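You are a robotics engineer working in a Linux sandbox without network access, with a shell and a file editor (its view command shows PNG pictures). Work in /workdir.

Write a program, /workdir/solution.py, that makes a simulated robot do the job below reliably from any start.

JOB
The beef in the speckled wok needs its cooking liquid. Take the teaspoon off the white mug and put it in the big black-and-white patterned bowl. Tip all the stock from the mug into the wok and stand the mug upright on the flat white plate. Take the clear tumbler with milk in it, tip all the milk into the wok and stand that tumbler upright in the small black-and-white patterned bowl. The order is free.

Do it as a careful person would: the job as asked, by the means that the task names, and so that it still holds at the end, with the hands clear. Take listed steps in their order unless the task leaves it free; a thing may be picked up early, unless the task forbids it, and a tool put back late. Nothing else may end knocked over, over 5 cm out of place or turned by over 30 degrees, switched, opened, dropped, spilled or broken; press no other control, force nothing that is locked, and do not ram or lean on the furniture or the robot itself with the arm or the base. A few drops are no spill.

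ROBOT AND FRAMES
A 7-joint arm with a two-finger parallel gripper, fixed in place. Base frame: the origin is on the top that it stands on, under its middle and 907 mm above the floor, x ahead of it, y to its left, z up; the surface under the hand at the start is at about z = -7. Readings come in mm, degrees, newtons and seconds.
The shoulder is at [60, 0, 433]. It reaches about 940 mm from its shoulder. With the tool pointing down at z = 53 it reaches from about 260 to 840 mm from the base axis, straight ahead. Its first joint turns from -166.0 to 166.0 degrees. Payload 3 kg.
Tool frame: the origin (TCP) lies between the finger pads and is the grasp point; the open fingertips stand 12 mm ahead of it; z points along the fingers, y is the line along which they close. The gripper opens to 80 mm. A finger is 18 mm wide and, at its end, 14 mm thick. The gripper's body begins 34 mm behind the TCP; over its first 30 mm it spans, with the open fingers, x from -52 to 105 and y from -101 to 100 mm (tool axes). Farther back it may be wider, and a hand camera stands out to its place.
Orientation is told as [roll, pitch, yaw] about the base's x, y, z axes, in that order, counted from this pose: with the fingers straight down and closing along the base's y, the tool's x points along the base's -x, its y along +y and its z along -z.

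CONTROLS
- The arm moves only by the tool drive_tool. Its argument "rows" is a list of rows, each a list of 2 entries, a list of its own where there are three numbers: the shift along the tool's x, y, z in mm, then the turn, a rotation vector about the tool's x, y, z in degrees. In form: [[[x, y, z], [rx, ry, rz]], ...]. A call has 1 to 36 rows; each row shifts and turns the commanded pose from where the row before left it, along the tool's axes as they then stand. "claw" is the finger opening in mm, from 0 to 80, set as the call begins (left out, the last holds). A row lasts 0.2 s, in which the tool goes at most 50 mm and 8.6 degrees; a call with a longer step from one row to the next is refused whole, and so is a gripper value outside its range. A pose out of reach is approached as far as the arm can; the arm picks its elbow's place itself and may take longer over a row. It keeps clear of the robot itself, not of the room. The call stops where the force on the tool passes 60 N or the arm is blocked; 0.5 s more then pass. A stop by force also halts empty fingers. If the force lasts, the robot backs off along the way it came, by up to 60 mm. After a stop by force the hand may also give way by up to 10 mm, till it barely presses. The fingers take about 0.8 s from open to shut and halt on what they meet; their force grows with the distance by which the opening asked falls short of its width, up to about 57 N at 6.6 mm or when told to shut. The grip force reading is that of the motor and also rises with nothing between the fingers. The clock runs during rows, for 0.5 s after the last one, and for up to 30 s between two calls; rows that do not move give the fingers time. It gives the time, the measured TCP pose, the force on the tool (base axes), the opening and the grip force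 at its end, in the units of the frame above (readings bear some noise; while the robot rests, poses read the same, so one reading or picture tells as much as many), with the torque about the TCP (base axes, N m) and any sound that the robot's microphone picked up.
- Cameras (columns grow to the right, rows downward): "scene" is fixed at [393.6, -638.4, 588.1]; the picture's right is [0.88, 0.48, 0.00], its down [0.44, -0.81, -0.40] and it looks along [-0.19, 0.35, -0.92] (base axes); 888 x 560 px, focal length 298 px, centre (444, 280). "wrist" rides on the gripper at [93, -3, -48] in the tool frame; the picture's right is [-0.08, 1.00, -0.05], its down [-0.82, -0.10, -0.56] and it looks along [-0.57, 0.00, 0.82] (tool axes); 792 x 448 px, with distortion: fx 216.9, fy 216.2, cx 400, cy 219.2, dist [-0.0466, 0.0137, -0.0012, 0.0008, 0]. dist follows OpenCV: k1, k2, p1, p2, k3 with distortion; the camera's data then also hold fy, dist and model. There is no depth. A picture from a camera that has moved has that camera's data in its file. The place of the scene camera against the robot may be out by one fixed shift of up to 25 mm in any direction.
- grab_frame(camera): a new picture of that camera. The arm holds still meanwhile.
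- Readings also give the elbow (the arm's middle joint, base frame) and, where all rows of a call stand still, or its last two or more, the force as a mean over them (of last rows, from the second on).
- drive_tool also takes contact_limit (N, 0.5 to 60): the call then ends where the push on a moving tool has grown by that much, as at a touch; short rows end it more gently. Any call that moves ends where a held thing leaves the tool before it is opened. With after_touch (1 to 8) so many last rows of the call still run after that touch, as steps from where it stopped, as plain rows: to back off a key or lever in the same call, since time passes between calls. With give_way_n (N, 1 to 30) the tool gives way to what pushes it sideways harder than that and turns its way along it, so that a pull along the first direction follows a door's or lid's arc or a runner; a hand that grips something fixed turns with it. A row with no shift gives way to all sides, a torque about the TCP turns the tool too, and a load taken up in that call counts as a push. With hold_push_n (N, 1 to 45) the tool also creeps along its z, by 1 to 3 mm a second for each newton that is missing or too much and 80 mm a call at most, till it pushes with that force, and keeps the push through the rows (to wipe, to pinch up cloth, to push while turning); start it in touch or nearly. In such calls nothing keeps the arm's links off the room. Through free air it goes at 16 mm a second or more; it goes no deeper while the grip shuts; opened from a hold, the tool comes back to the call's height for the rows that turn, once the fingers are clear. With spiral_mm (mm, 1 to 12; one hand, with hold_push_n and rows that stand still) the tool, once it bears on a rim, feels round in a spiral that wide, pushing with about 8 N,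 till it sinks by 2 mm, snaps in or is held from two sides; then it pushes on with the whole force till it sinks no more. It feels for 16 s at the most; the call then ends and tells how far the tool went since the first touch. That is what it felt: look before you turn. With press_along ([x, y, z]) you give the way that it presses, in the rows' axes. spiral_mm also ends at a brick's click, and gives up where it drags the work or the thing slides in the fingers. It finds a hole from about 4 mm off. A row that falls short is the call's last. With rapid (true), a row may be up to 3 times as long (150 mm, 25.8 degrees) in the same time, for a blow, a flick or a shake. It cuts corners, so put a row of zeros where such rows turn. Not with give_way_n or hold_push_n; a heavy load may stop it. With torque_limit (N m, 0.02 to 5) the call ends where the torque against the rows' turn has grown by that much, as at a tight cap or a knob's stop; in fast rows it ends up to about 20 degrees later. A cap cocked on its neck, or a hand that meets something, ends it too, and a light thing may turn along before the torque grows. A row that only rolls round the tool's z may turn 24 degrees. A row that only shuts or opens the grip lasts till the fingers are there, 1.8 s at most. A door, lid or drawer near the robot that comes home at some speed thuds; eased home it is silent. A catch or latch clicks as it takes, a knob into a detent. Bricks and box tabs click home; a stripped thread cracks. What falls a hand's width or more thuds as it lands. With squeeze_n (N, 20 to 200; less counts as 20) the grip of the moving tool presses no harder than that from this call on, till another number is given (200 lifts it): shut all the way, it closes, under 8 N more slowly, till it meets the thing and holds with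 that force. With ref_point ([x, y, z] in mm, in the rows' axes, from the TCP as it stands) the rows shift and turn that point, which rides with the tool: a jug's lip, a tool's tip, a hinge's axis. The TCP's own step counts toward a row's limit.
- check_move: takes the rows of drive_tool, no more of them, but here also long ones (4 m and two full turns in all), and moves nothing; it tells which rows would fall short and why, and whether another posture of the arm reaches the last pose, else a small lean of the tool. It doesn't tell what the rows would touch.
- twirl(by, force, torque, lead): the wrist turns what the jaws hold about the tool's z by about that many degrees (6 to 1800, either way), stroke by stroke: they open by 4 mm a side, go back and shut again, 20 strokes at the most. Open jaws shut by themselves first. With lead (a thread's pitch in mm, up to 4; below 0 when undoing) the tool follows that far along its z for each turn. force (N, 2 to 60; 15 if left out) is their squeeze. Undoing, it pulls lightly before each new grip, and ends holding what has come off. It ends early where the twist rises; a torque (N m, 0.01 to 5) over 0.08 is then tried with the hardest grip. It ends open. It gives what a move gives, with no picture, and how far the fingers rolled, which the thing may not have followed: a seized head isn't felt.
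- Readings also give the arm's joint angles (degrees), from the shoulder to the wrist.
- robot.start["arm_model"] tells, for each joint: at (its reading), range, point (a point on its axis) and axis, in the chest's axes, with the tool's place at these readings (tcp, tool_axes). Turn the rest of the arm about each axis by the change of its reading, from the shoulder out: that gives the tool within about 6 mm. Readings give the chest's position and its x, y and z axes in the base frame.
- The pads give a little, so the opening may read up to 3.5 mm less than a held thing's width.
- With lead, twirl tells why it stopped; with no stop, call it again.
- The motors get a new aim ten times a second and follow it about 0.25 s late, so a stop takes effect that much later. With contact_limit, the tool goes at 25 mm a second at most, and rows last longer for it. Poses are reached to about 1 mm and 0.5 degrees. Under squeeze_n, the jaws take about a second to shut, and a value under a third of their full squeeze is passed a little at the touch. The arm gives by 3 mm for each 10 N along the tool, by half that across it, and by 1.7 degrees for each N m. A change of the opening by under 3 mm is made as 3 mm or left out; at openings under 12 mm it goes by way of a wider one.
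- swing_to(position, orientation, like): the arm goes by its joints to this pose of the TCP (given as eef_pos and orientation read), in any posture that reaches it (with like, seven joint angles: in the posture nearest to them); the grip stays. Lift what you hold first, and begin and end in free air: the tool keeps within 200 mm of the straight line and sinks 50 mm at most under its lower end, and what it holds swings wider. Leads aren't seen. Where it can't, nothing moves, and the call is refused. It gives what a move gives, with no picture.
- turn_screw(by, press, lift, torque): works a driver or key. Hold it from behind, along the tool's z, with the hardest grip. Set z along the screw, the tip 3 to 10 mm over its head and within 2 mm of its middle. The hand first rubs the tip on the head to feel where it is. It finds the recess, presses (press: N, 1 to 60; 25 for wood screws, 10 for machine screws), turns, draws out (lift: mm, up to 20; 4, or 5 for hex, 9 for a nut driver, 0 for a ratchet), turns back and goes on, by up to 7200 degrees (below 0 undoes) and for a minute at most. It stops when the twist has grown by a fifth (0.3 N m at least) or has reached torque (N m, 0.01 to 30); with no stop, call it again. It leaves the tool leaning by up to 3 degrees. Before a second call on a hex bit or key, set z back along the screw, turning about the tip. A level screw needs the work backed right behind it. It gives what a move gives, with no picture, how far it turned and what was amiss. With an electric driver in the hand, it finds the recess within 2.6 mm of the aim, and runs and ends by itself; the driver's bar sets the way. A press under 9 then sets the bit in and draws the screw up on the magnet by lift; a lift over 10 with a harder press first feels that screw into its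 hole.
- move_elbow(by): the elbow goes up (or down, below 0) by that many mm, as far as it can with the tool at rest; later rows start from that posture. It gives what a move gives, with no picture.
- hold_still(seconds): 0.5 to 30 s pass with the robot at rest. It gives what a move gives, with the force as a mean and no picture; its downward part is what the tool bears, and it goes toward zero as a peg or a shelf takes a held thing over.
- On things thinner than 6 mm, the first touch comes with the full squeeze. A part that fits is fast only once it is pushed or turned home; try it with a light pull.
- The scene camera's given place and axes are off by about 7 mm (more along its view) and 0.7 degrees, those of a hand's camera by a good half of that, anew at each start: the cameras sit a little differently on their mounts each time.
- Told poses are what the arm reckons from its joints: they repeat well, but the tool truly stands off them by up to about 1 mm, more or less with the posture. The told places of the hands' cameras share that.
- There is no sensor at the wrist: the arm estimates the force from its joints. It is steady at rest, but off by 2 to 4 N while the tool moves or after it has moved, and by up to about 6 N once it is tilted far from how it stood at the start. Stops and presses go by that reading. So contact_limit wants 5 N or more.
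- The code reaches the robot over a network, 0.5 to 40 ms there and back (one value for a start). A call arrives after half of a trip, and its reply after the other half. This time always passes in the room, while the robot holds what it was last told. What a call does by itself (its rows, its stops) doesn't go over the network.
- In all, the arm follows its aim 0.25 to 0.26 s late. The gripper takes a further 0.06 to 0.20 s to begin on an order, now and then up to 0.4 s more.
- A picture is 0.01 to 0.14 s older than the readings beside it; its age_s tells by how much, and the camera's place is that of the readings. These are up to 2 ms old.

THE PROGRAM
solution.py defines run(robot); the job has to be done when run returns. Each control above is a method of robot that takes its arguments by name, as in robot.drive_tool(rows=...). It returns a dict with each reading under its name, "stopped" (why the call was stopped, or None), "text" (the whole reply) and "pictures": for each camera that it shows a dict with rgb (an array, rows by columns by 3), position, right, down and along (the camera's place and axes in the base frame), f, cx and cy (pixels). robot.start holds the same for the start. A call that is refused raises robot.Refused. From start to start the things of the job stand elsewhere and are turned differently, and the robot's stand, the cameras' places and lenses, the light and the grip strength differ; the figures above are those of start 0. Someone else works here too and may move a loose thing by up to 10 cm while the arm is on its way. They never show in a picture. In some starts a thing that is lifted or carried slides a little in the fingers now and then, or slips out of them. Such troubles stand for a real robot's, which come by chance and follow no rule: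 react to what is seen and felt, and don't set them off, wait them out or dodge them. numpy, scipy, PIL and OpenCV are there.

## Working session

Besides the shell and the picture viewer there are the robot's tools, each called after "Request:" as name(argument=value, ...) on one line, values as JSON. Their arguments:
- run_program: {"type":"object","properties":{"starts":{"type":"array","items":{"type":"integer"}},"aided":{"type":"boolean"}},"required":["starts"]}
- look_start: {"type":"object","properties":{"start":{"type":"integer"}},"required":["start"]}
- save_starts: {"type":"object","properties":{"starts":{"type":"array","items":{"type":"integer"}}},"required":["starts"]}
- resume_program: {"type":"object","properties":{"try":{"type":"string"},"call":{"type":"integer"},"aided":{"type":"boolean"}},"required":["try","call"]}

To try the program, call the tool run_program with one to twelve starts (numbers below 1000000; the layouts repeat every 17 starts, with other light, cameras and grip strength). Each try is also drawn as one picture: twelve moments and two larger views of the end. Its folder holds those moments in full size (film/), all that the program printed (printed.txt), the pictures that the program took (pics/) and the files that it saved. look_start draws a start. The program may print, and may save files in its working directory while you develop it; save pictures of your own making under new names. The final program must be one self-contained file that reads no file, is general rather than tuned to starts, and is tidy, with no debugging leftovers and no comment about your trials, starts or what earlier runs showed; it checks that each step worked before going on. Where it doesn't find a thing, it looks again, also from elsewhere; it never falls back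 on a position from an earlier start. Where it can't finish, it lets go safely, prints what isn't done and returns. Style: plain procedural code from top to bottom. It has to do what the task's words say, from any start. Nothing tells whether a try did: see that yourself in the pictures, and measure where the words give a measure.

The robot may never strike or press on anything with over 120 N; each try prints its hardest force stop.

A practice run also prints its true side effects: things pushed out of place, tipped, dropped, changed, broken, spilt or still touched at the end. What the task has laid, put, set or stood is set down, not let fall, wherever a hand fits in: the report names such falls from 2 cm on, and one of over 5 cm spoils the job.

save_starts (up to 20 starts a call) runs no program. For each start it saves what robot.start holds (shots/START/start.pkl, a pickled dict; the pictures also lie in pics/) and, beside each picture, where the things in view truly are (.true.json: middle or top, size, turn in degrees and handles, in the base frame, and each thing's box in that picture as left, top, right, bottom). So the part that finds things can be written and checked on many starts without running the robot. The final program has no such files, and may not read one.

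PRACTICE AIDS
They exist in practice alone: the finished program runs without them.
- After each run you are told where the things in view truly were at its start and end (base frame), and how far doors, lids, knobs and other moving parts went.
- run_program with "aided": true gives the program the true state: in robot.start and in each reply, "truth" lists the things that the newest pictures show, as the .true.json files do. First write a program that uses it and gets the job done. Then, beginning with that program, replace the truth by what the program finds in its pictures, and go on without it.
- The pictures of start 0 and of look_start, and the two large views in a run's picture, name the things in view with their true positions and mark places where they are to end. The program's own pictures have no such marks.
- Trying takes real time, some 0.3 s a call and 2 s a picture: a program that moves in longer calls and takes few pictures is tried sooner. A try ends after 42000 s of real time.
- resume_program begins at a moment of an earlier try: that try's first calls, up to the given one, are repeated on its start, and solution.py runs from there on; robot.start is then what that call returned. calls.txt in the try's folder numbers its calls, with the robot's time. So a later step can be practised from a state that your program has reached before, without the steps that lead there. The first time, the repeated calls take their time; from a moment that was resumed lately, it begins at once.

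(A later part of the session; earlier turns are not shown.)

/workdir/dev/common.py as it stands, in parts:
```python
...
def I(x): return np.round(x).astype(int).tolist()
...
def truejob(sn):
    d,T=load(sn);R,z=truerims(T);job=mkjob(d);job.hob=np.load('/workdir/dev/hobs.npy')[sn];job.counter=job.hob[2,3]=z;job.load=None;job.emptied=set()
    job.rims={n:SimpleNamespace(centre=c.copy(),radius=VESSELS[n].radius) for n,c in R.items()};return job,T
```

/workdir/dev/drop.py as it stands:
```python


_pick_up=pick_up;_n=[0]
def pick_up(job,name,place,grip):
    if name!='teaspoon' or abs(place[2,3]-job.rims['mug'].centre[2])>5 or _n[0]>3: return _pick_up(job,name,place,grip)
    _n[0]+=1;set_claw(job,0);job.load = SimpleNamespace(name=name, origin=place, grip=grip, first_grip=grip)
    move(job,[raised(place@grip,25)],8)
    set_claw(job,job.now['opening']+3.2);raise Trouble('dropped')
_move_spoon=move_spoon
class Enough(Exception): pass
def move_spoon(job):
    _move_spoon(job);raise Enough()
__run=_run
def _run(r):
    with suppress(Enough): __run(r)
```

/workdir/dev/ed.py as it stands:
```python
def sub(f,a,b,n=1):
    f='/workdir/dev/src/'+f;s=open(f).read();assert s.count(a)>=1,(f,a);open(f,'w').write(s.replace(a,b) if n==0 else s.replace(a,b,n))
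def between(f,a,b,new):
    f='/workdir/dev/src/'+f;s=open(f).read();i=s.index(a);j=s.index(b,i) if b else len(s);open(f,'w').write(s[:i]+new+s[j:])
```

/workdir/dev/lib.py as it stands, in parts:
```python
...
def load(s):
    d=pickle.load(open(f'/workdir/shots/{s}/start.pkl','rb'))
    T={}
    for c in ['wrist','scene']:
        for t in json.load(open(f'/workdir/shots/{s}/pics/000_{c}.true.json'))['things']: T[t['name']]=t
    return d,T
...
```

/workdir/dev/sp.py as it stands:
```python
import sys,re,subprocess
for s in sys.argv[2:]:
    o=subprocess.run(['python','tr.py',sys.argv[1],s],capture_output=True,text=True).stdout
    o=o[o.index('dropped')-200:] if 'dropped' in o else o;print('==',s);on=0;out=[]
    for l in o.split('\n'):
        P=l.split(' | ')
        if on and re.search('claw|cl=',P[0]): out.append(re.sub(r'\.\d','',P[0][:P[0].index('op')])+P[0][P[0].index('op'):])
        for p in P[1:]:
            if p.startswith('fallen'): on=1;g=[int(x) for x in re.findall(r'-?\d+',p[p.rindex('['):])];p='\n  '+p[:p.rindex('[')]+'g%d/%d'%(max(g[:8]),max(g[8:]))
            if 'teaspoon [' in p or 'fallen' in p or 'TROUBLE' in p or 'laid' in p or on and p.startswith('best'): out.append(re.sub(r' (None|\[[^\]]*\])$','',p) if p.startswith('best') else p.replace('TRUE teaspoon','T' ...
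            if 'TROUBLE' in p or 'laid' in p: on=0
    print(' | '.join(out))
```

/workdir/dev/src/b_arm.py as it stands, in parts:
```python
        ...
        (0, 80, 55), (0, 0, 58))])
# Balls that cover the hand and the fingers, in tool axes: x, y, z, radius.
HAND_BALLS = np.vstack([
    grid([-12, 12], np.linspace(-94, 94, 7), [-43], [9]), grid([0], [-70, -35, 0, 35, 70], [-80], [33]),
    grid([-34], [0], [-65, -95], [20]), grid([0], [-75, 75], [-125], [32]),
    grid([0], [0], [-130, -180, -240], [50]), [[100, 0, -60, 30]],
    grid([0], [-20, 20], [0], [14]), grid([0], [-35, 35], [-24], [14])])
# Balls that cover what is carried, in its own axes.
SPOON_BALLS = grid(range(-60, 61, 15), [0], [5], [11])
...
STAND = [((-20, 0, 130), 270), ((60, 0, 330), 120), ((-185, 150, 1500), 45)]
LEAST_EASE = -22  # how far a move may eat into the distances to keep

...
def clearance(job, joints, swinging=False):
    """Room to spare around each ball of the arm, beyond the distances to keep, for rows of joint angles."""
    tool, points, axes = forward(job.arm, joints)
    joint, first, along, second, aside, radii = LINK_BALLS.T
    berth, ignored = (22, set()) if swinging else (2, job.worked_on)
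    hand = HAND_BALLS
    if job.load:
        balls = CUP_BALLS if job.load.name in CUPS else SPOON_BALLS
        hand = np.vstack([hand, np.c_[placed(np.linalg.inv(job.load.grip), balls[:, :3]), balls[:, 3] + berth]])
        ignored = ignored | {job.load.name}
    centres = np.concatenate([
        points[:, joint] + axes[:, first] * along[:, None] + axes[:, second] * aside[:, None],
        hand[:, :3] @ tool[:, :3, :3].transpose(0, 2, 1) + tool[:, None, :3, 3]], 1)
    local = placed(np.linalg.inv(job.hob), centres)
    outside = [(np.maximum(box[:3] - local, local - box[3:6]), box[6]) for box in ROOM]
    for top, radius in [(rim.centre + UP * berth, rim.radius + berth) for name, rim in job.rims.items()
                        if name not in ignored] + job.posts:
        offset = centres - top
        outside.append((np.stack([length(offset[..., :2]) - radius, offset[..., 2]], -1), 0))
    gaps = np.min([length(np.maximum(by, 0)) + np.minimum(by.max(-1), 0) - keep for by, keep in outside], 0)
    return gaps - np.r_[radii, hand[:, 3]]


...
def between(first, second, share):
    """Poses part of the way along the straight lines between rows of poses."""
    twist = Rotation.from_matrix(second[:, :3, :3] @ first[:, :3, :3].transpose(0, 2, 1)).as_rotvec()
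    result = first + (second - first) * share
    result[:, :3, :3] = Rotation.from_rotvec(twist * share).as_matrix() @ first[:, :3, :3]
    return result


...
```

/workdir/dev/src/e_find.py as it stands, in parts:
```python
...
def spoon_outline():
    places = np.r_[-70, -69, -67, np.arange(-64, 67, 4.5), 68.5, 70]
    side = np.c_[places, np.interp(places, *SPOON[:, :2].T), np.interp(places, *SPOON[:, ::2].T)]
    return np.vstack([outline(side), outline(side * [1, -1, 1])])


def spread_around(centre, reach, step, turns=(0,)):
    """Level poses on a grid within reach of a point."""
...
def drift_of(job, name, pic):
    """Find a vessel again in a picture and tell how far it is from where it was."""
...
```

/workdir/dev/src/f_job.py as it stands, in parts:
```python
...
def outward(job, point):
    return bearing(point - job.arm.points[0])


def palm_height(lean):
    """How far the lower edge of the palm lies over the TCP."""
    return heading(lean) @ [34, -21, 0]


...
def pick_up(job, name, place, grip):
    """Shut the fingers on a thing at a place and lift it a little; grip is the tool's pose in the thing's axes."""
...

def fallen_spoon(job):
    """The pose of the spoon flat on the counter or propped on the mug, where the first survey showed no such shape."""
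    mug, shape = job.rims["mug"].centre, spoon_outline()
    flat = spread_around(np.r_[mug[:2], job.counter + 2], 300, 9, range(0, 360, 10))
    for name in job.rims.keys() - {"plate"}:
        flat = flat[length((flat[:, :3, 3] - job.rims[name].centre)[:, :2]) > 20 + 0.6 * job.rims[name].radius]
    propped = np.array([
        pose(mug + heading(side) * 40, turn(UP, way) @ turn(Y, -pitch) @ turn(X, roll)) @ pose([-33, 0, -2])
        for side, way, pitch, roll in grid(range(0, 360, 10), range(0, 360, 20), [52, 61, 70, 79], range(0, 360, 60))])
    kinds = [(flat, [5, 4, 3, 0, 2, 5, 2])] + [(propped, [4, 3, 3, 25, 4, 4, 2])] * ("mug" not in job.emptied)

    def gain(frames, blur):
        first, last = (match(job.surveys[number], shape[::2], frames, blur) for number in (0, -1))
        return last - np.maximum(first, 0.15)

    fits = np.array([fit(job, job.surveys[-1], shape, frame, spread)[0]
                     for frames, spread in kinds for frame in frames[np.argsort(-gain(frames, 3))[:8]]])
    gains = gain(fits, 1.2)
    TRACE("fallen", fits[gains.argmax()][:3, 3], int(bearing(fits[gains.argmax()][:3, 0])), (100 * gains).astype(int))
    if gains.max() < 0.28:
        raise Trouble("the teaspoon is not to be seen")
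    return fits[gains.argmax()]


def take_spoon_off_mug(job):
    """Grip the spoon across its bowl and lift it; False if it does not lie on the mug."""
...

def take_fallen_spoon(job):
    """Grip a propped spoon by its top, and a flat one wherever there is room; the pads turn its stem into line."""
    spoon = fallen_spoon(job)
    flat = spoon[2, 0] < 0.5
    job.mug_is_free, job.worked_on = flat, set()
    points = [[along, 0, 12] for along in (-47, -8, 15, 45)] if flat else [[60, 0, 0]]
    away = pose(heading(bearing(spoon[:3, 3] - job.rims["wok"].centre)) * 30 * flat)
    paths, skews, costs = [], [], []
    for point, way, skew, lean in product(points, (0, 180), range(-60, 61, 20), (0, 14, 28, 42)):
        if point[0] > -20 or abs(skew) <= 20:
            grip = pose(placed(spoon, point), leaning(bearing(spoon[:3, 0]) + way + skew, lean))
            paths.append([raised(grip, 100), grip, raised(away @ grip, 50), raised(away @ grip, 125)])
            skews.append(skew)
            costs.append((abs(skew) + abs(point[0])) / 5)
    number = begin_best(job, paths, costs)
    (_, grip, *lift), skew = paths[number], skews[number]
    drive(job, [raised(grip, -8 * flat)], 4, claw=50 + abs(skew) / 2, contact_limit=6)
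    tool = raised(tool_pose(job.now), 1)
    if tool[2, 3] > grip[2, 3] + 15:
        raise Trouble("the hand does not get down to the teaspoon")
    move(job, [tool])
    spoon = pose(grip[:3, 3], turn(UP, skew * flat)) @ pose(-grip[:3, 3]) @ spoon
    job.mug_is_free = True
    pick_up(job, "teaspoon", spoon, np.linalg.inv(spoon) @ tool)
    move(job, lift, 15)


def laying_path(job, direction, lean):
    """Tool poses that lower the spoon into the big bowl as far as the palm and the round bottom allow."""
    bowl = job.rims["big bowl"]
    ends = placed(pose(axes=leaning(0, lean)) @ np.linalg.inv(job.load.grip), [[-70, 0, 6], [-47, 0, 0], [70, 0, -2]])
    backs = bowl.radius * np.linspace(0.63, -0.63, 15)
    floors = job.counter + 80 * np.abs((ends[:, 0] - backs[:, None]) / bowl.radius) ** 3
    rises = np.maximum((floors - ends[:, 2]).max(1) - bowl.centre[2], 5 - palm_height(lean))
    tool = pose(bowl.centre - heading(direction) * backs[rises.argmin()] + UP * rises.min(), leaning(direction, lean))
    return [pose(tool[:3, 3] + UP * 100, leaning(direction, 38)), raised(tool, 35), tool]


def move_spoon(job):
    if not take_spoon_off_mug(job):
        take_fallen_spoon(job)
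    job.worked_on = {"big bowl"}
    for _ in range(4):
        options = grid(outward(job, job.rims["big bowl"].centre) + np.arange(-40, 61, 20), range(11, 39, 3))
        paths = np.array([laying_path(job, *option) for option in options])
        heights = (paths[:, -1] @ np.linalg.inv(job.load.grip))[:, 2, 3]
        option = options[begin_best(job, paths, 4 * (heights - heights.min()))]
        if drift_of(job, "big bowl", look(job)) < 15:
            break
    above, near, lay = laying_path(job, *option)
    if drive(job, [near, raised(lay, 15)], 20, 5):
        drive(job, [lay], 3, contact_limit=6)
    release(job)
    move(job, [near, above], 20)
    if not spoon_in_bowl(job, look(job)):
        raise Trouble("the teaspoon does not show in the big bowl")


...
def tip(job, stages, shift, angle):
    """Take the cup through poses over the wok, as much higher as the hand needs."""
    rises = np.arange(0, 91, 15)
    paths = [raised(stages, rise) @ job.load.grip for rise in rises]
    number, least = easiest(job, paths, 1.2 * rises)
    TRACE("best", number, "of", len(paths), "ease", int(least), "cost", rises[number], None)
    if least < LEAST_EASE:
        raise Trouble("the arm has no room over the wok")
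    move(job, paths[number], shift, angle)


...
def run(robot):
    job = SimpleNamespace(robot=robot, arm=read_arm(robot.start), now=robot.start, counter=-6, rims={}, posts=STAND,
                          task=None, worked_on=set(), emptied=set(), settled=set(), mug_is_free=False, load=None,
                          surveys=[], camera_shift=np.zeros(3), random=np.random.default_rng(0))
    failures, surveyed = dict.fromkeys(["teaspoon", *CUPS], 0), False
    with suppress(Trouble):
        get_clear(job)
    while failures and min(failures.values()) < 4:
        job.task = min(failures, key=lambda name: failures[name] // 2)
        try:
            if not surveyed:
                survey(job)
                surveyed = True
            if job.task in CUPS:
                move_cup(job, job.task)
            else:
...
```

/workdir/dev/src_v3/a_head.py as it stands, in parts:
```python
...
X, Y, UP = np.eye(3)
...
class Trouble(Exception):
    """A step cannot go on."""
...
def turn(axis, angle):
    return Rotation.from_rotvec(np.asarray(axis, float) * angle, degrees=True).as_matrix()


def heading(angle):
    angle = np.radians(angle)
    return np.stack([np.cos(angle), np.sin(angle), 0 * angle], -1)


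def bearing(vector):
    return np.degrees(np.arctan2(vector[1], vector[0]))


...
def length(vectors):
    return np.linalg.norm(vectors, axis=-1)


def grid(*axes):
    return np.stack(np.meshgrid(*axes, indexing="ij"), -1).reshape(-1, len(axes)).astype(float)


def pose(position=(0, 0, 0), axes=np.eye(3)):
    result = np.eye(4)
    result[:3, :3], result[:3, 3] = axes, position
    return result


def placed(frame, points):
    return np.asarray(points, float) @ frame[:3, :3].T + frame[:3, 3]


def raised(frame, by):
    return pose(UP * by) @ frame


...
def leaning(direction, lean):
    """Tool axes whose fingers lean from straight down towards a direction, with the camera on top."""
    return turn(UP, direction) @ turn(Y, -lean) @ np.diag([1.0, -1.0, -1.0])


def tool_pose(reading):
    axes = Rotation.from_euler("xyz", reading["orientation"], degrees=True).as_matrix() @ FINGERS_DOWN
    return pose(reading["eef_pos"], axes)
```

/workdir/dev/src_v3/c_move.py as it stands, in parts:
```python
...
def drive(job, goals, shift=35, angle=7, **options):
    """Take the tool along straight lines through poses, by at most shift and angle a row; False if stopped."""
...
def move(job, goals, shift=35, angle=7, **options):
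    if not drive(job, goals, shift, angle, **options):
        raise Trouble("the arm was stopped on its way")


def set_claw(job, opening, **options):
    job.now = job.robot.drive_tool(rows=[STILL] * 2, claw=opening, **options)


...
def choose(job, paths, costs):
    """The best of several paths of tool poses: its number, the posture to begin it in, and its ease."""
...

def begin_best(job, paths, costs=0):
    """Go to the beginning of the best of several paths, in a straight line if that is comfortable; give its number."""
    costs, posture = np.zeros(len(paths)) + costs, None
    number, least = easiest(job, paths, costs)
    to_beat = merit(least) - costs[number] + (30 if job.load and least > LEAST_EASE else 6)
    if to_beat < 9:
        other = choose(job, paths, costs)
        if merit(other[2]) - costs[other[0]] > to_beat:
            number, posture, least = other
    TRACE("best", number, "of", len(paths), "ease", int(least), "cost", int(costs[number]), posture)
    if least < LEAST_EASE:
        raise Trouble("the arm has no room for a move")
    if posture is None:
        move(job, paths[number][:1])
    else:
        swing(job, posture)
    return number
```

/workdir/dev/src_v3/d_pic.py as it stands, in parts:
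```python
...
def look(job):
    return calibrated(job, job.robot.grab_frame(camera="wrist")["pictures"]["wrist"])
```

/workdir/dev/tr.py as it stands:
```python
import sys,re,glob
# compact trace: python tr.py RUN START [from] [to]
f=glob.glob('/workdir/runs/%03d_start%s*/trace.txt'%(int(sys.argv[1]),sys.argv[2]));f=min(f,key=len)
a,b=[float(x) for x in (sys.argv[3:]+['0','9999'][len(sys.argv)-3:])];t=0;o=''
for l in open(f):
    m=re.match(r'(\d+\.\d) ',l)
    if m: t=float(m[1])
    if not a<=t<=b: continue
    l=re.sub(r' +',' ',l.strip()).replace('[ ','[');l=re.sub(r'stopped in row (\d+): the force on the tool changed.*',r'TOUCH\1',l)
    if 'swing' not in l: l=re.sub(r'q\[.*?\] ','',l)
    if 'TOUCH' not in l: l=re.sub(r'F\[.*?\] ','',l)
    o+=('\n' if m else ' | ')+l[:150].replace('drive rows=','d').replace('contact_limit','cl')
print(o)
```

```bash
cd /workdir/dev; sed -i 's/max(g\[8:\])/max(g[8:]+[0])/' sp.py; python sp.py 25 44 45 46 47 48 49 50 51 | sed 's/TROUBLE the /!/g; s/ of [0-9]* ease/ e/g; s/ cost / c/g; s/claw=//g; s/ | /|/g; s/\.[0-9]* / /g; s/\.[0-9]*]/]/g';  python tr.py 25 51 | grep -B3 -A2 "mug has slid" | cut -c1-230
```

```text
== 44
T [767 214 119 -148 1]|T [668 194 36 -167 33]|TROUBLE dropped|T [641 196 3 -157 13]|
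  fallen [638 195 -5] 25 g54/20|best 74 e -15 c9|78 d27 70 cl=6 [632 193 55] F[1 0 -0] op 69.7/0 TOUCH15|!hand does not get down to the teaspoon|
  fallen [639 195 -5] 25 g49/0|best 82 e 0 c15|205 d28 80 cl=6 [652 201 12] F[0 -0 0] op 80.0/0 TOUCH27|207 d2 0 [653 202 15] op 5.3/21.0|T [640 209 4 151 33]|T [639 208 25 151 33]|T [633 238 119 152 36]|best 29 e -727 c32|!arm has no room for a move|T [641 208 17 152 37]|T [641 209 4 152 38]|T [642 210 3 158 3]|
  fallen [641 210 -4] -22 g47/0|best 38 e 0 c1|249 d27 50 cl=6 [633 214 12] F[0 -0 1] op 49.9/0 TOUCH26|251 d2 0 [633 214 13] op 4.9/20.7|T [642 210 3 158 5]|T [643 210 29 158 5]|T [638 240 121 158 5]|best 27 e 9 c55|T [590 477 218 -142 11]|T [661 627 157 -133 9]|T [663 626 72 -134 3]|266 d6 cl=6 [655 617 65] op 4.9/21.1|T [663 625 55 -134 3]|267 d2 12 [655 617 65] op 13.0/0.0|T [690 650 21 -126 17]|laid 0.52
== 45
T [348 -725 118 136 1]|T [336 -571 1 128 18]|TROUBLE dropped|
  fallen [336 -570 -5] -53 g44/14|best 39 e 2 c1|76 d27 50 cl=6 [331 -563 10] F[0 2 0] op 50.4/0 TOUCH26|78 d2 0 [332 -563 11] op 4.5/43.1|T [336 -571 25 128 17]|T [365 -563 121 128 17]|best 45 e 6 c32|T [697 -529 149 -176 18]|T [693 -530 62 -176 25]|90 d6 cl=6 [688 -529 59] op 4.5/43.1|T [693 -531 47 -176 25]|91 d2 12 [688 -529 59] op 12.5/0.0|T [709 -529 18 -174 14]|laid 0.55
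== 46
T [688 -446 118 157 2]|T [604 -434 55 177 45]|TROUBLE dropped|T [582 -435 3 147 18]|
  fallen [582 -433 -4] -34 g39/22|best 78 e -18 c13|68 d27 80 cl=6 [577 -429 101 ] F[0 -1 1] op 79.8/0 TOUCH4|!hand does not get down to the teaspoon|
  fallen [581 -434 -5] -34 g37/0|best 134 e -9 c15|190 d27 80 cl=6 [595 -442 13] F[0 -0 0] op 79.8/0 TOUCH25|192 d2 0 [596 -442 18] op 0.0/45.7|T [581 -439 3 163 6]|!teaspoon is not in the fingers|
  fallen [579 -437 -3 ] -16 g41/0|best 191 e 0 c21|229 d27 80 cl=6 [623 -449 13] F[0 0 1] op 79.4/0 TOUCH26|231 d2 0 [623 -449 14] op 0.0/46.1|!teaspoon is not in the fingers
== 47
T [262 -793 125 153 3]|T [214 -748 61 122 61]|TROUBLE dropped|
  fallen [216 -753 58 ] -57 g15/38|best 12 e 0 c12|62 d26 50 cl=6 [232 -776 110] op 50.6/0.0|64 d2 0 [231 -775 111] op 8.3/38.4|T [215 -749 84 122 61]|T [214 -749 185 123 61]|best 19 e -2 c16|T [685 -627 170 -61 99]|T [679 -628 82 -63 98]|76 d5 cl=6 [676 -621 136] F[2 0 0] op 8.3/38 TOUCH5|T [681 -628 76 -65 99]|77 d2 16 [676 -621 136] op 16.3/0.1|T [677 -620 26 -70 167]|T [676 -623 25 -68 168]|laid 0.66
== 48
T [647 -455 119 -167 3]|T [645 -455 94 -167 14]|TROUBLE dropped|T [646 -457 119 -166 15]|T [573 -419 16 -144 127]|TROUBLE dropped|T [567 -387 6 -147 176]|
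  fallen [572 -386 -3 ] 35 g27/0|!teaspoon is not to be seen|
  fallen [1021 -528 -2 ] 78 g34/0|best 191 e -4305 c21|!arm has no room for a move
== 49
T [685 -424 124 173 3]|T [624 -436 59 -145 61]|TROUBLE dropped|T [625 -436 58 -145 63]|
  fallen [634 -417 65 ] 44 g22/25|!teaspoon is not to be seen|T [619 -448 52 -132 61]|T [617 -454 50 -127 50]|T [616 -462 53 -131 55]|T [616 -481 4 -117 5]|
  fallen [907 -548 -0] -153 g33/0|best 167 e -2786 c21|!arm has no room for a move|
  fallen [613 -479 -1] 62 g54/0|best 179 e 0 c9|212 d27 50 cl=6 [634 -439 12] F[0 1 1] op 49.7/0 TOUCH27|215 d2 0 [634 -439 13] op 7.3/57.9|T [615 -481 28 -116 6]|T [643 -481 128 -116 6]|best 3 e 1 c12|T [905 -60 150 -43 7]|T [900 -57 51 -43 23]|225 d5 cl=6 [872 -31 63] op 7.3/58.1|T [901 -58 38 -43 23]|226 d2 15 [872 -30 63] op 15.1/0.0|T [900 -57 26 -44 17]|laid 0.61
== 50
T [313 -776 123 134 1]|T [261 -690 4 57 10]|TROUBLE dropped|
  fallen [261 -687 -2 ] -122 g55/20|best 4 e -2 c9|70 d28 50 cl=6 [286 -647 15 ] F[-1 -1 1] op 50.2/0 TOUCH26|73 d2 0 [287 -647 16] op 27.1/59.1|T [260 -689 4 58 3]|T [260 -689 29 59 3]|T [291 -693 122 59 2]|best 21 e 18 c16|T [335 -657 4 73 18]|!arm was stopped on its way|!mug has slid in the fingers|
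  fallen [335 -656 -2 ] -108 g54/0|best 36 e -2 c1|224 d28 50 cl=6 [337 -649 10] F[-0 -0 0] op 50.2/0 TOUCH27|226 d2 0 [338 -648 11] op 3.6/59.0|T [334 -657 4 73 13]|T [334 -659 29 73 13]|T [363 -656 128 73 12]|best 28 e 18 c73|T [699 -580 171 139 39]|T [700 -581 87 138 36]|238 d6 cl=6 [693 -572 72] op 4.3/59.5|T [700 -581 71 139 36]|239 d2 12 [693 -572 72] op 12.2/0.1|T [725 -606 26 137 17]|laid 0.60
== 51
T [274 -767 120 116 3]|T [274 -767 94 117 14]|TROUBLE dropped|T [274 -768 119 118 14]|T [171 -696 4 145 18]|TROUBLE dropped|!mug has slid in the fingers|
  fallen [178 -697 -5] -29 g38/0|best 144 e 0 c13|200 d28 60 cl=6 [217 -718 5] F[-0 -1 2] op 60.3/0 TOUCH28|202 d2 0 [217 -719 6] op 8.1/25.0|T [187 -681 3 130 19]|T [187 -681 27 130 19]|T [215 -688 130 130 19]|best 38 e -1546 c1|!arm has no room for a move|T [189 -688 38 139 87]|T [190 -689 34 140 86]|T [177 -692 3 145 3]|
  fallen [179 -695 -6] -33 g51/0|best 144 e -2 c13|249 d28 60 cl=6 [217 -720 5] F[0 -0 1 ] op 59.8/0 TOUCH28|251 d2 0 [217 -720 6] op 8.3/25.2|T [189 -681 3 126 3]|T [189 -682 28 126 3]|T [205 -685 3 123 18]|!arm was stopped on its way
114.7 d4 claw=32 [313.1 -771.2 112.3] op 31.7/0.1
116.9 d2 cl=8 [314. -770.8 70.5] op 31.7/0.2 | pic 25 | rim mug 0 [276.2 -768.9 87.8] 0.966 0.47
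118.4 d2 claw=0 [314. -770.7 70.6] op 6.2/24.7 | TRUE mug [268 -755 40 121 0]
119.8 d4 [314.4 -770.4 94.9] op 8.8/21.2 | TRUE mug [277 -754 45 119 11] | pic 26 | TRUE mug [272 -753 47 119 6] | in hand 0.25 [-1.1 -0.1 -33.5] [3.5 3.6] | TROUBLE the mug has slid in the fingers
122.0 d36 cl=6 [314.2 -770.2 82. ] F[0.5 -2. -3.5] op 6.2/25.0 TOUCH7 | TRUE mug [268 -754 40 121 0]
123.3 d2 claw=26.2 [314.1 -770.2 82. ] op 26.3/0.1
```

```bash
cd /workdir/dev; for s in 50 51; do python tr.py 25 $s | grep -B2 -A1 "left the tool" | sed 's/; the commanded.*one stopped//' | cut -c1-200; done;  python tr.py 25 45 | grep "TRUE tumbler" | cut -c1-200; python tr.py 25 46 188 193| cut -c1-200; grep -l -E "left the tool|not in the fingers|slid" ../runs/0[01]*/trace.txt; ls -d ../runs/0[01]* | wc -l
```

```text
74.3 d4 [286.7 -647.8 40.4] op 27.1/59.4 | TRUE teaspoon [260 -689 29 59 3]
76.6 d9 [316.9 -651.4 133.9] op 27.1/58.8 | TRUE teaspoon [291 -693 122 59 2] | TRUE mug [314 -769 45 125 0] | best 21 of 60 ease 18 cost 16 None
77.7 d13 [390.7 -630.3 140. ] op 0.0/45.1 stopped in row 3: the held thing left the tool; the commanded pose is now the measured one heard:t | TRUE teaspoon [335 -657 4 73 18] | TROUBLE the arm was st
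78.8 d2 claw=8.0 [390.2 -629.9 139.6] op 7.9/0.0
251.9 d2 claw=0 [217.1 -720. 6.3] op 8.3/25.2 | TRUE teaspoon [189 -681 3 126 3]
253.3 d4 [216.7 -720.1 31.1] op 8.3/25.2 | TRUE teaspoon [189 -682 28 126 3]
254.4 d9 [246. -726.9 58.4] op 0.0/19.6 stopped in row 4: the held thing left the tool i | TRUE teaspoon [205 -685 3 123 18] | TROUBLE the arm was stopped on its way
255.6 d2 claw=8.0 [246. -726.9 58.3] op 8.1/0.2
 | TRUE teaspoon [349 -725 92 137 1] | TRUE serving bowl [727 -528 33 -135 0] | TRUE mug [336 -712 38 137 0] | TRUE speckled wok [82 -552 49 83 0] | TRUE side plate [549 -704 1 143 0] | TRUE tumbler [
82.1 d8 [361.1 -556.1 132.2] op 4.5/43.0 | TRUE teaspoon [365 -563 121 128 17] | TRUE tumbler [430 -580 37 154 0] | best 45 of 60 ease 6 cost 32 None

190.3 d27 claw=80.0 cl=6 [595.2 -442.2 13.5] F[0. -0.1 0.7] op 79.8/0.1 TOUCH25
191.0 d1 [595.2 -442.2 14.3] op 79.8/0.0
192.7 d2 claw=0 [596.3 -442.5 18.1] op 0.0/45.7 | TRUE teaspoon [581 -439 3 163 6] | TRUE speckled wok [387 -459 51 141 0] | TROUBLE the teaspoon is not in the fingers
48
```

```bash
cd /workdir/dev; python - <<'E'
from ed import *
between('f_job.py','def fallen_spoon(job):','    propped = ','''def fallen_spoon(job):
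    """The pose of the spoon flat on the counter or propped on the mug, where the first survey showed no such shape."""
    mug, shape = job.rims["mug"].centre, spoon_outline()
    flat = spread_around(placed(job.hob, [430, 170, 2]), 300, 9, range(0, 360, 10))
    flat = flat[length((flat[:, :3, 3] - job.arm.points[0])[:, :2]) < REACH]
    for name in job.rims.keys() - {"plate"}:
        flat = flat[length((flat[:, :3, 3] - job.rims[name].centre)[:, :2]) > 20 + 0.6 * job.rims[name].radius]
    flat = np.vstack([flat, flat @ pose(UP * 13, turn(X, 180))])
''')
sub('b_arm.py','LEAST_EASE = -22','REACH = 920  # from the shoulder, along the counter\nLEAST_EASE = -22')
sub('b_arm.py','''[[100, 0, -60, 30]],
    grid([0], [-20, 20], [0], [14]), grid([0], [-35, 35], [-24], [14])])
''','''[[100, 0, -60, 30]]])
FINGER_BALLS = np.array([[0, 7, 0, 14], [0, 22, -24, 14]])
''')
sub('b_arm.py','''    hand = HAND_BALLS
''','''    finger = FINGER_BALLS + [0, max(job.now["opening"] / 2, 13), 0, 0]
    hand = np.vstack([HAND_BALLS, finger, finger * [1, -1, 1, 1]])
''')
sub('b_arm.py','# Balls that cover the hand and the fingers,','# Balls that cover the hand and a shut finger,')
sub('c_move.py','def begin_best(job, paths, costs=0):','def begin_best(job, paths, costs=0, needed=LEAST_EASE):')
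sub('c_move.py','    if least < LEAST_EASE:\n        raise Trouble("the arm has no room for a move")','    if least < needed:\n        raise Trouble("the arm has no room for a move")')
between('f_job.py','def take_fallen_spoon','    above, near, lay =','''def take_fallen_spoon(job):
    """Grip a propped spoon by its top, and a flat one wherever there is room; the pads turn its stem into line."""
    spoon, wok = fallen_spoon(job), job.rims["wok"]
    flat = spoon[2, 0] < 0.5
    job.mug_is_free, job.worked_on = flat, {"plate"}
    points = placed(spoon, np.outer([-47, -8, 15, 45] if flat else [60], X))
    if flat:
        points[:, 2] = job.counter + 16
    from_wok = (spoon[:3, 3] - wok.centre)[:2]
    away = pose(heading(bearing(from_wok)) * np.clip(wok.radius + 65 - length(from_wok), 0, 30) * flat)
    paths, skews, costs = [], [], []
    for point, way, skew, lean in product(points, (0, 180), range(-60, 61, 20), (0, 14, 28, 42)):
        along = (point - spoon[:3, 3]) @ spoon[:3, 0]
        if along > -20 or abs(skew) <= 20:
            grip = pose(point, leaning(bearing(spoon[:3, 0]) + way + skew, lean))
            paths.append([raised(grip, 100), grip, raised(away @ grip, 50), raised(away @ grip, 125)])
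            skews.append(skew)
            costs.append((abs(skew) + abs(along + 10)) / 5 + job.random.uniform(0, 6))
    set_claw(job, 66)
    number = begin_best(job, paths, costs, needed=-10)
    (_, grip, *lift), skew = paths[number], skews[number]
    drive(job, [raised(grip, -10 * flat)], 4, contact_limit=6)
    tool = raised(tool_pose(job.now), 1)
    if tool[2, 3] > grip[2, 3] + 20:
        raise Trouble("the hand does not get down to the teaspoon")
    move(job, [tool])
    spoon = pose(grip[:3, 3], turn(UP, skew * flat)) @ pose(-grip[:3, 3]) @ spoon
    job.mug_is_free = True
    pick_up(job, "teaspoon", spoon, np.linalg.inv(spoon) @ tool)
    move(job, lift, 15)


def laying_path(job, direction, lean, back):
    """Tool poses that lower the spoon into the big bowl as far as the palm and the round bottom allow."""
    bowl = job.rims["big bowl"]
    ends = placed(pose(axes=leaning(0, lean)) @ np.linalg.inv(job.load.grip), [[-70, 0, 6], [-47, 0, 0], [70, 0, -2]])
    floors = job.counter + 80 * np.abs(ends[:, 0] / bowl.radius - back) ** 3
    rise = max((floors - ends[:, 2]).max() - bowl.centre[2], 5 - palm_height(lean))
    place = bowl.centre - heading(direction) * back * bowl.radius
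    tool = pose(place + UP * rise, leaning(direction, lean))
    return [pose(place + UP * (75 + 50 * np.round(max(rise, 0) / 50)), leaning(direction, 38)), raised(tool, 35), tool]


def move_spoon(job):
    if not take_spoon_off_mug(job):
        take_fallen_spoon(job)
    job.worked_on = {"big bowl"}
    for _ in range(4):
        options = grid(outward(job, job.rims["big bowl"].centre) + np.arange(-40, 61, 20), range(11, 45, 3),
                       np.linspace(0.63, -0.42, 6))
        paths = np.array([laying_path(job, *option) for option in options])
        heights = (paths[:, -1] @ np.linalg.inv(job.load.grip))[:, 2, 3]
        heights -= heights.min()
        low = heights < 30
        option = options[low][begin_best(job, paths[low], 4 * heights[low])]
        if drift_of(job, "big bowl", look(job)) < 15:
            break
''')
sub('f_job.py','min(failures.values()) < 4','min(failures.values()) < 6')
E
cat > t44.py <<'E'
from common import *
for sn in (0,7,10):
  job,T=truejob(sn);job.now=dict(job.now,opening=5);job.worked_on={'big bowl'};o=[]
  for x,way,lean in((-48,0,45),(-48,0,28),(-47,0,0),(-47,180,0),(-47,180,28),(-8,0,0),(-8,180,28),(15,0,42),(45,0,0),(45,0,42),(45,180,14)):
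    job.load=SimpleNamespace(name='teaspoon',grip=pose([x,0,11],leaning(way,lean)));t=time.time()
    options = grid(outward(job, job.rims["big bowl"].centre) + np.arange(-40, 61, 20), range(11, 45, 3),np.linspace(0.63, -0.42, 6))
    paths = np.array([laying_path(job, *option) for option in options])
    h = (paths[:, -1] @ np.linalg.inv(job.load.grip))[:, 2, 3];low=h<h.min()+30
    n,q,e=choose(job,paths[low],4*(h-h.min())[low]);o.append('%d,%d,%d:%s e%d h%d'%(x,way,lean,I(options[low][n][1:]*[1,100]),e,h[low][n]-job.counter+5))
  print(sn,*o,'%.1fs'%(time.time()-t))
E
python t44.py
```

```text
0 -48,0,45:[20, 63] e1 h39 -48,0,28:[11, 63] e10 h41 -47,0,0:[11, 63] e25 h63 -47,180,0:[44, -21] e3 h65 -47,180,28:[44, -21] e-14 h71 -8,0,0:[20, 21] e16 h62 -8,180,28:[29, 0] e5 h64 15,0,42:[23, 21] e21 h66 45,0,0:[44, -21] e0 h62 45,0,42:[29, 0] e12 h83 45,180,14:[11, 42] e17 h52 2.0sTraceback (most recent call last):
  File "/workdir/dev/t44.py", line 9, in <module>
    n,q,e=choose(job,paths[low],4*(h-h.min())[low]);o.append('%d,%d,%d:%s e%d h%d'%(x,way,lean,I(options[low][n][1:]*[1,100]),e,h[low][n]-job.counter+5))
                                                             ~~~~~~~~~~~~~~~~~~~~~^~~~~~~~~~~~~~~~~~~~~~~~~~~~~~~~~~~~~~~~~~~~~~~~~~~~~~~~~~~~~~~~~~~~~~
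OverflowError: cannot convert float infinity to integer
```

```bash
cd /workdir/dev; sed -i 's/low=h<h.min()+30/low=h<999/' t44.py; python t44.py
```

```text
0 -48,0,45:[20, 63] e1 h39 -48,0,28:[11, 63] e10 h41 -47,0,0:[11, 63] e25 h63 -47,180,0:[44, -21] e3 h65 -47,180,28:[44, -21] e-14 h71 -8,0,0:[20, 21] e16 h62 -8,180,28:[29, 0] e5 h64 15,0,42:[23, 21] e21 h66 45,0,0:[44, -21] e0 h62 45,0,42:[29, 0] e12 h83 45,180,14:[11, 42] e17 h52 5.2s
7 -48,0,45:[20, 63] e1 h39 -48,0,28:[14, 63] e9 h44 -47,0,0:[14, 63] e9 h67 -47,180,0:[44, 0] e-14 h84 -47,180,28:[44, 0] e8 h115 -8,0,0:[38, 21] e1 h77 -8,180,28:[35, 21] e8 h80 15,0,42:[35, 21] e0 h75 45,0,0:[44, 21] e25 h121 45,0,42:[26, 21] e14 h146 45,180,14:[17, 63] e22 h61 3.5s
10 -48,0,45:[20, 63] e1 h39 -48,0,28:[14, 63] e15 h44 -47,0,0:[14, 63] e15 h67 -47,180,0:[44, 0] e-1 h84 -47,180,28:[44, 0] e13 h115 -8,0,0:[35, 21] e1 h74 -8,180,28:[35, 21] e11 h80 15,0,42:[35, 21] e6 h75 45,0,0:[44, 0] e-5 h83 45,0,42:[44, 0] e-14 h105 45,180,14:[14, 63] e17 h59 3.8s
```

```bash
cd /workdir/dev; python - <<'E'
from ed import *
sub('f_job.py','''        heights -= heights.min()
        low = heights < 30
        option = options[low][begin_best(job, paths[low], 4 * heights[low])]
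''','''        option = options[begin_best(job, paths, 4 * (heights - heights.min()))]
''')
between('f_job.py','def take_fallen_spoon','    set_claw(job, 66)','''def take_fallen_spoon(job):
    """Grip a propped spoon by its top, and a flat one wherever there is room; the pads turn its stem into line."""
    spoon, wok = fallen_spoon(job), job.rims["wok"]
    flat = spoon[2, 0] < 0.5
    job.mug_is_free, job.worked_on = flat, {"plate"}
    from_wok = (spoon[:3, 3] - wok.centre)[:2]
    away = pose(heading(bearing(from_wok)) * np.clip(wok.radius + 65 - length(from_wok), 0, 30) * flat)
    paths, skews, costs = [], [], []
    for along, way, skew, lean in grid([-47, -8, 15, 45] if flat else [60], [0, 180], range(-60, 61, 20),
                                       [0, 14, 28, 42]):
        point = placed(spoon, X * along)
        if flat:
            point[2] = job.counter + 16
        grip = pose(point, leaning(bearing(spoon[:3, 0]) + way + skew, lean))
        trailing = max((point - spoon[:3, 3]) @ heading(bearing(spoon[:3, 0]) + way), 0)
        if along > -20 or abs(skew) <= 20:
            paths.append([raised(grip, 100), grip, raised(away @ grip, 50), raised(away @ grip, 125)])
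            skews.append(skew)
            costs.append(abs(skew) / 5 + abs(along) / 8 + trailing / 2 + job.random.uniform(0, 6))
''')
E
./build.sh wrap.py drop.py
```

```text
1200 ../solution.py
```

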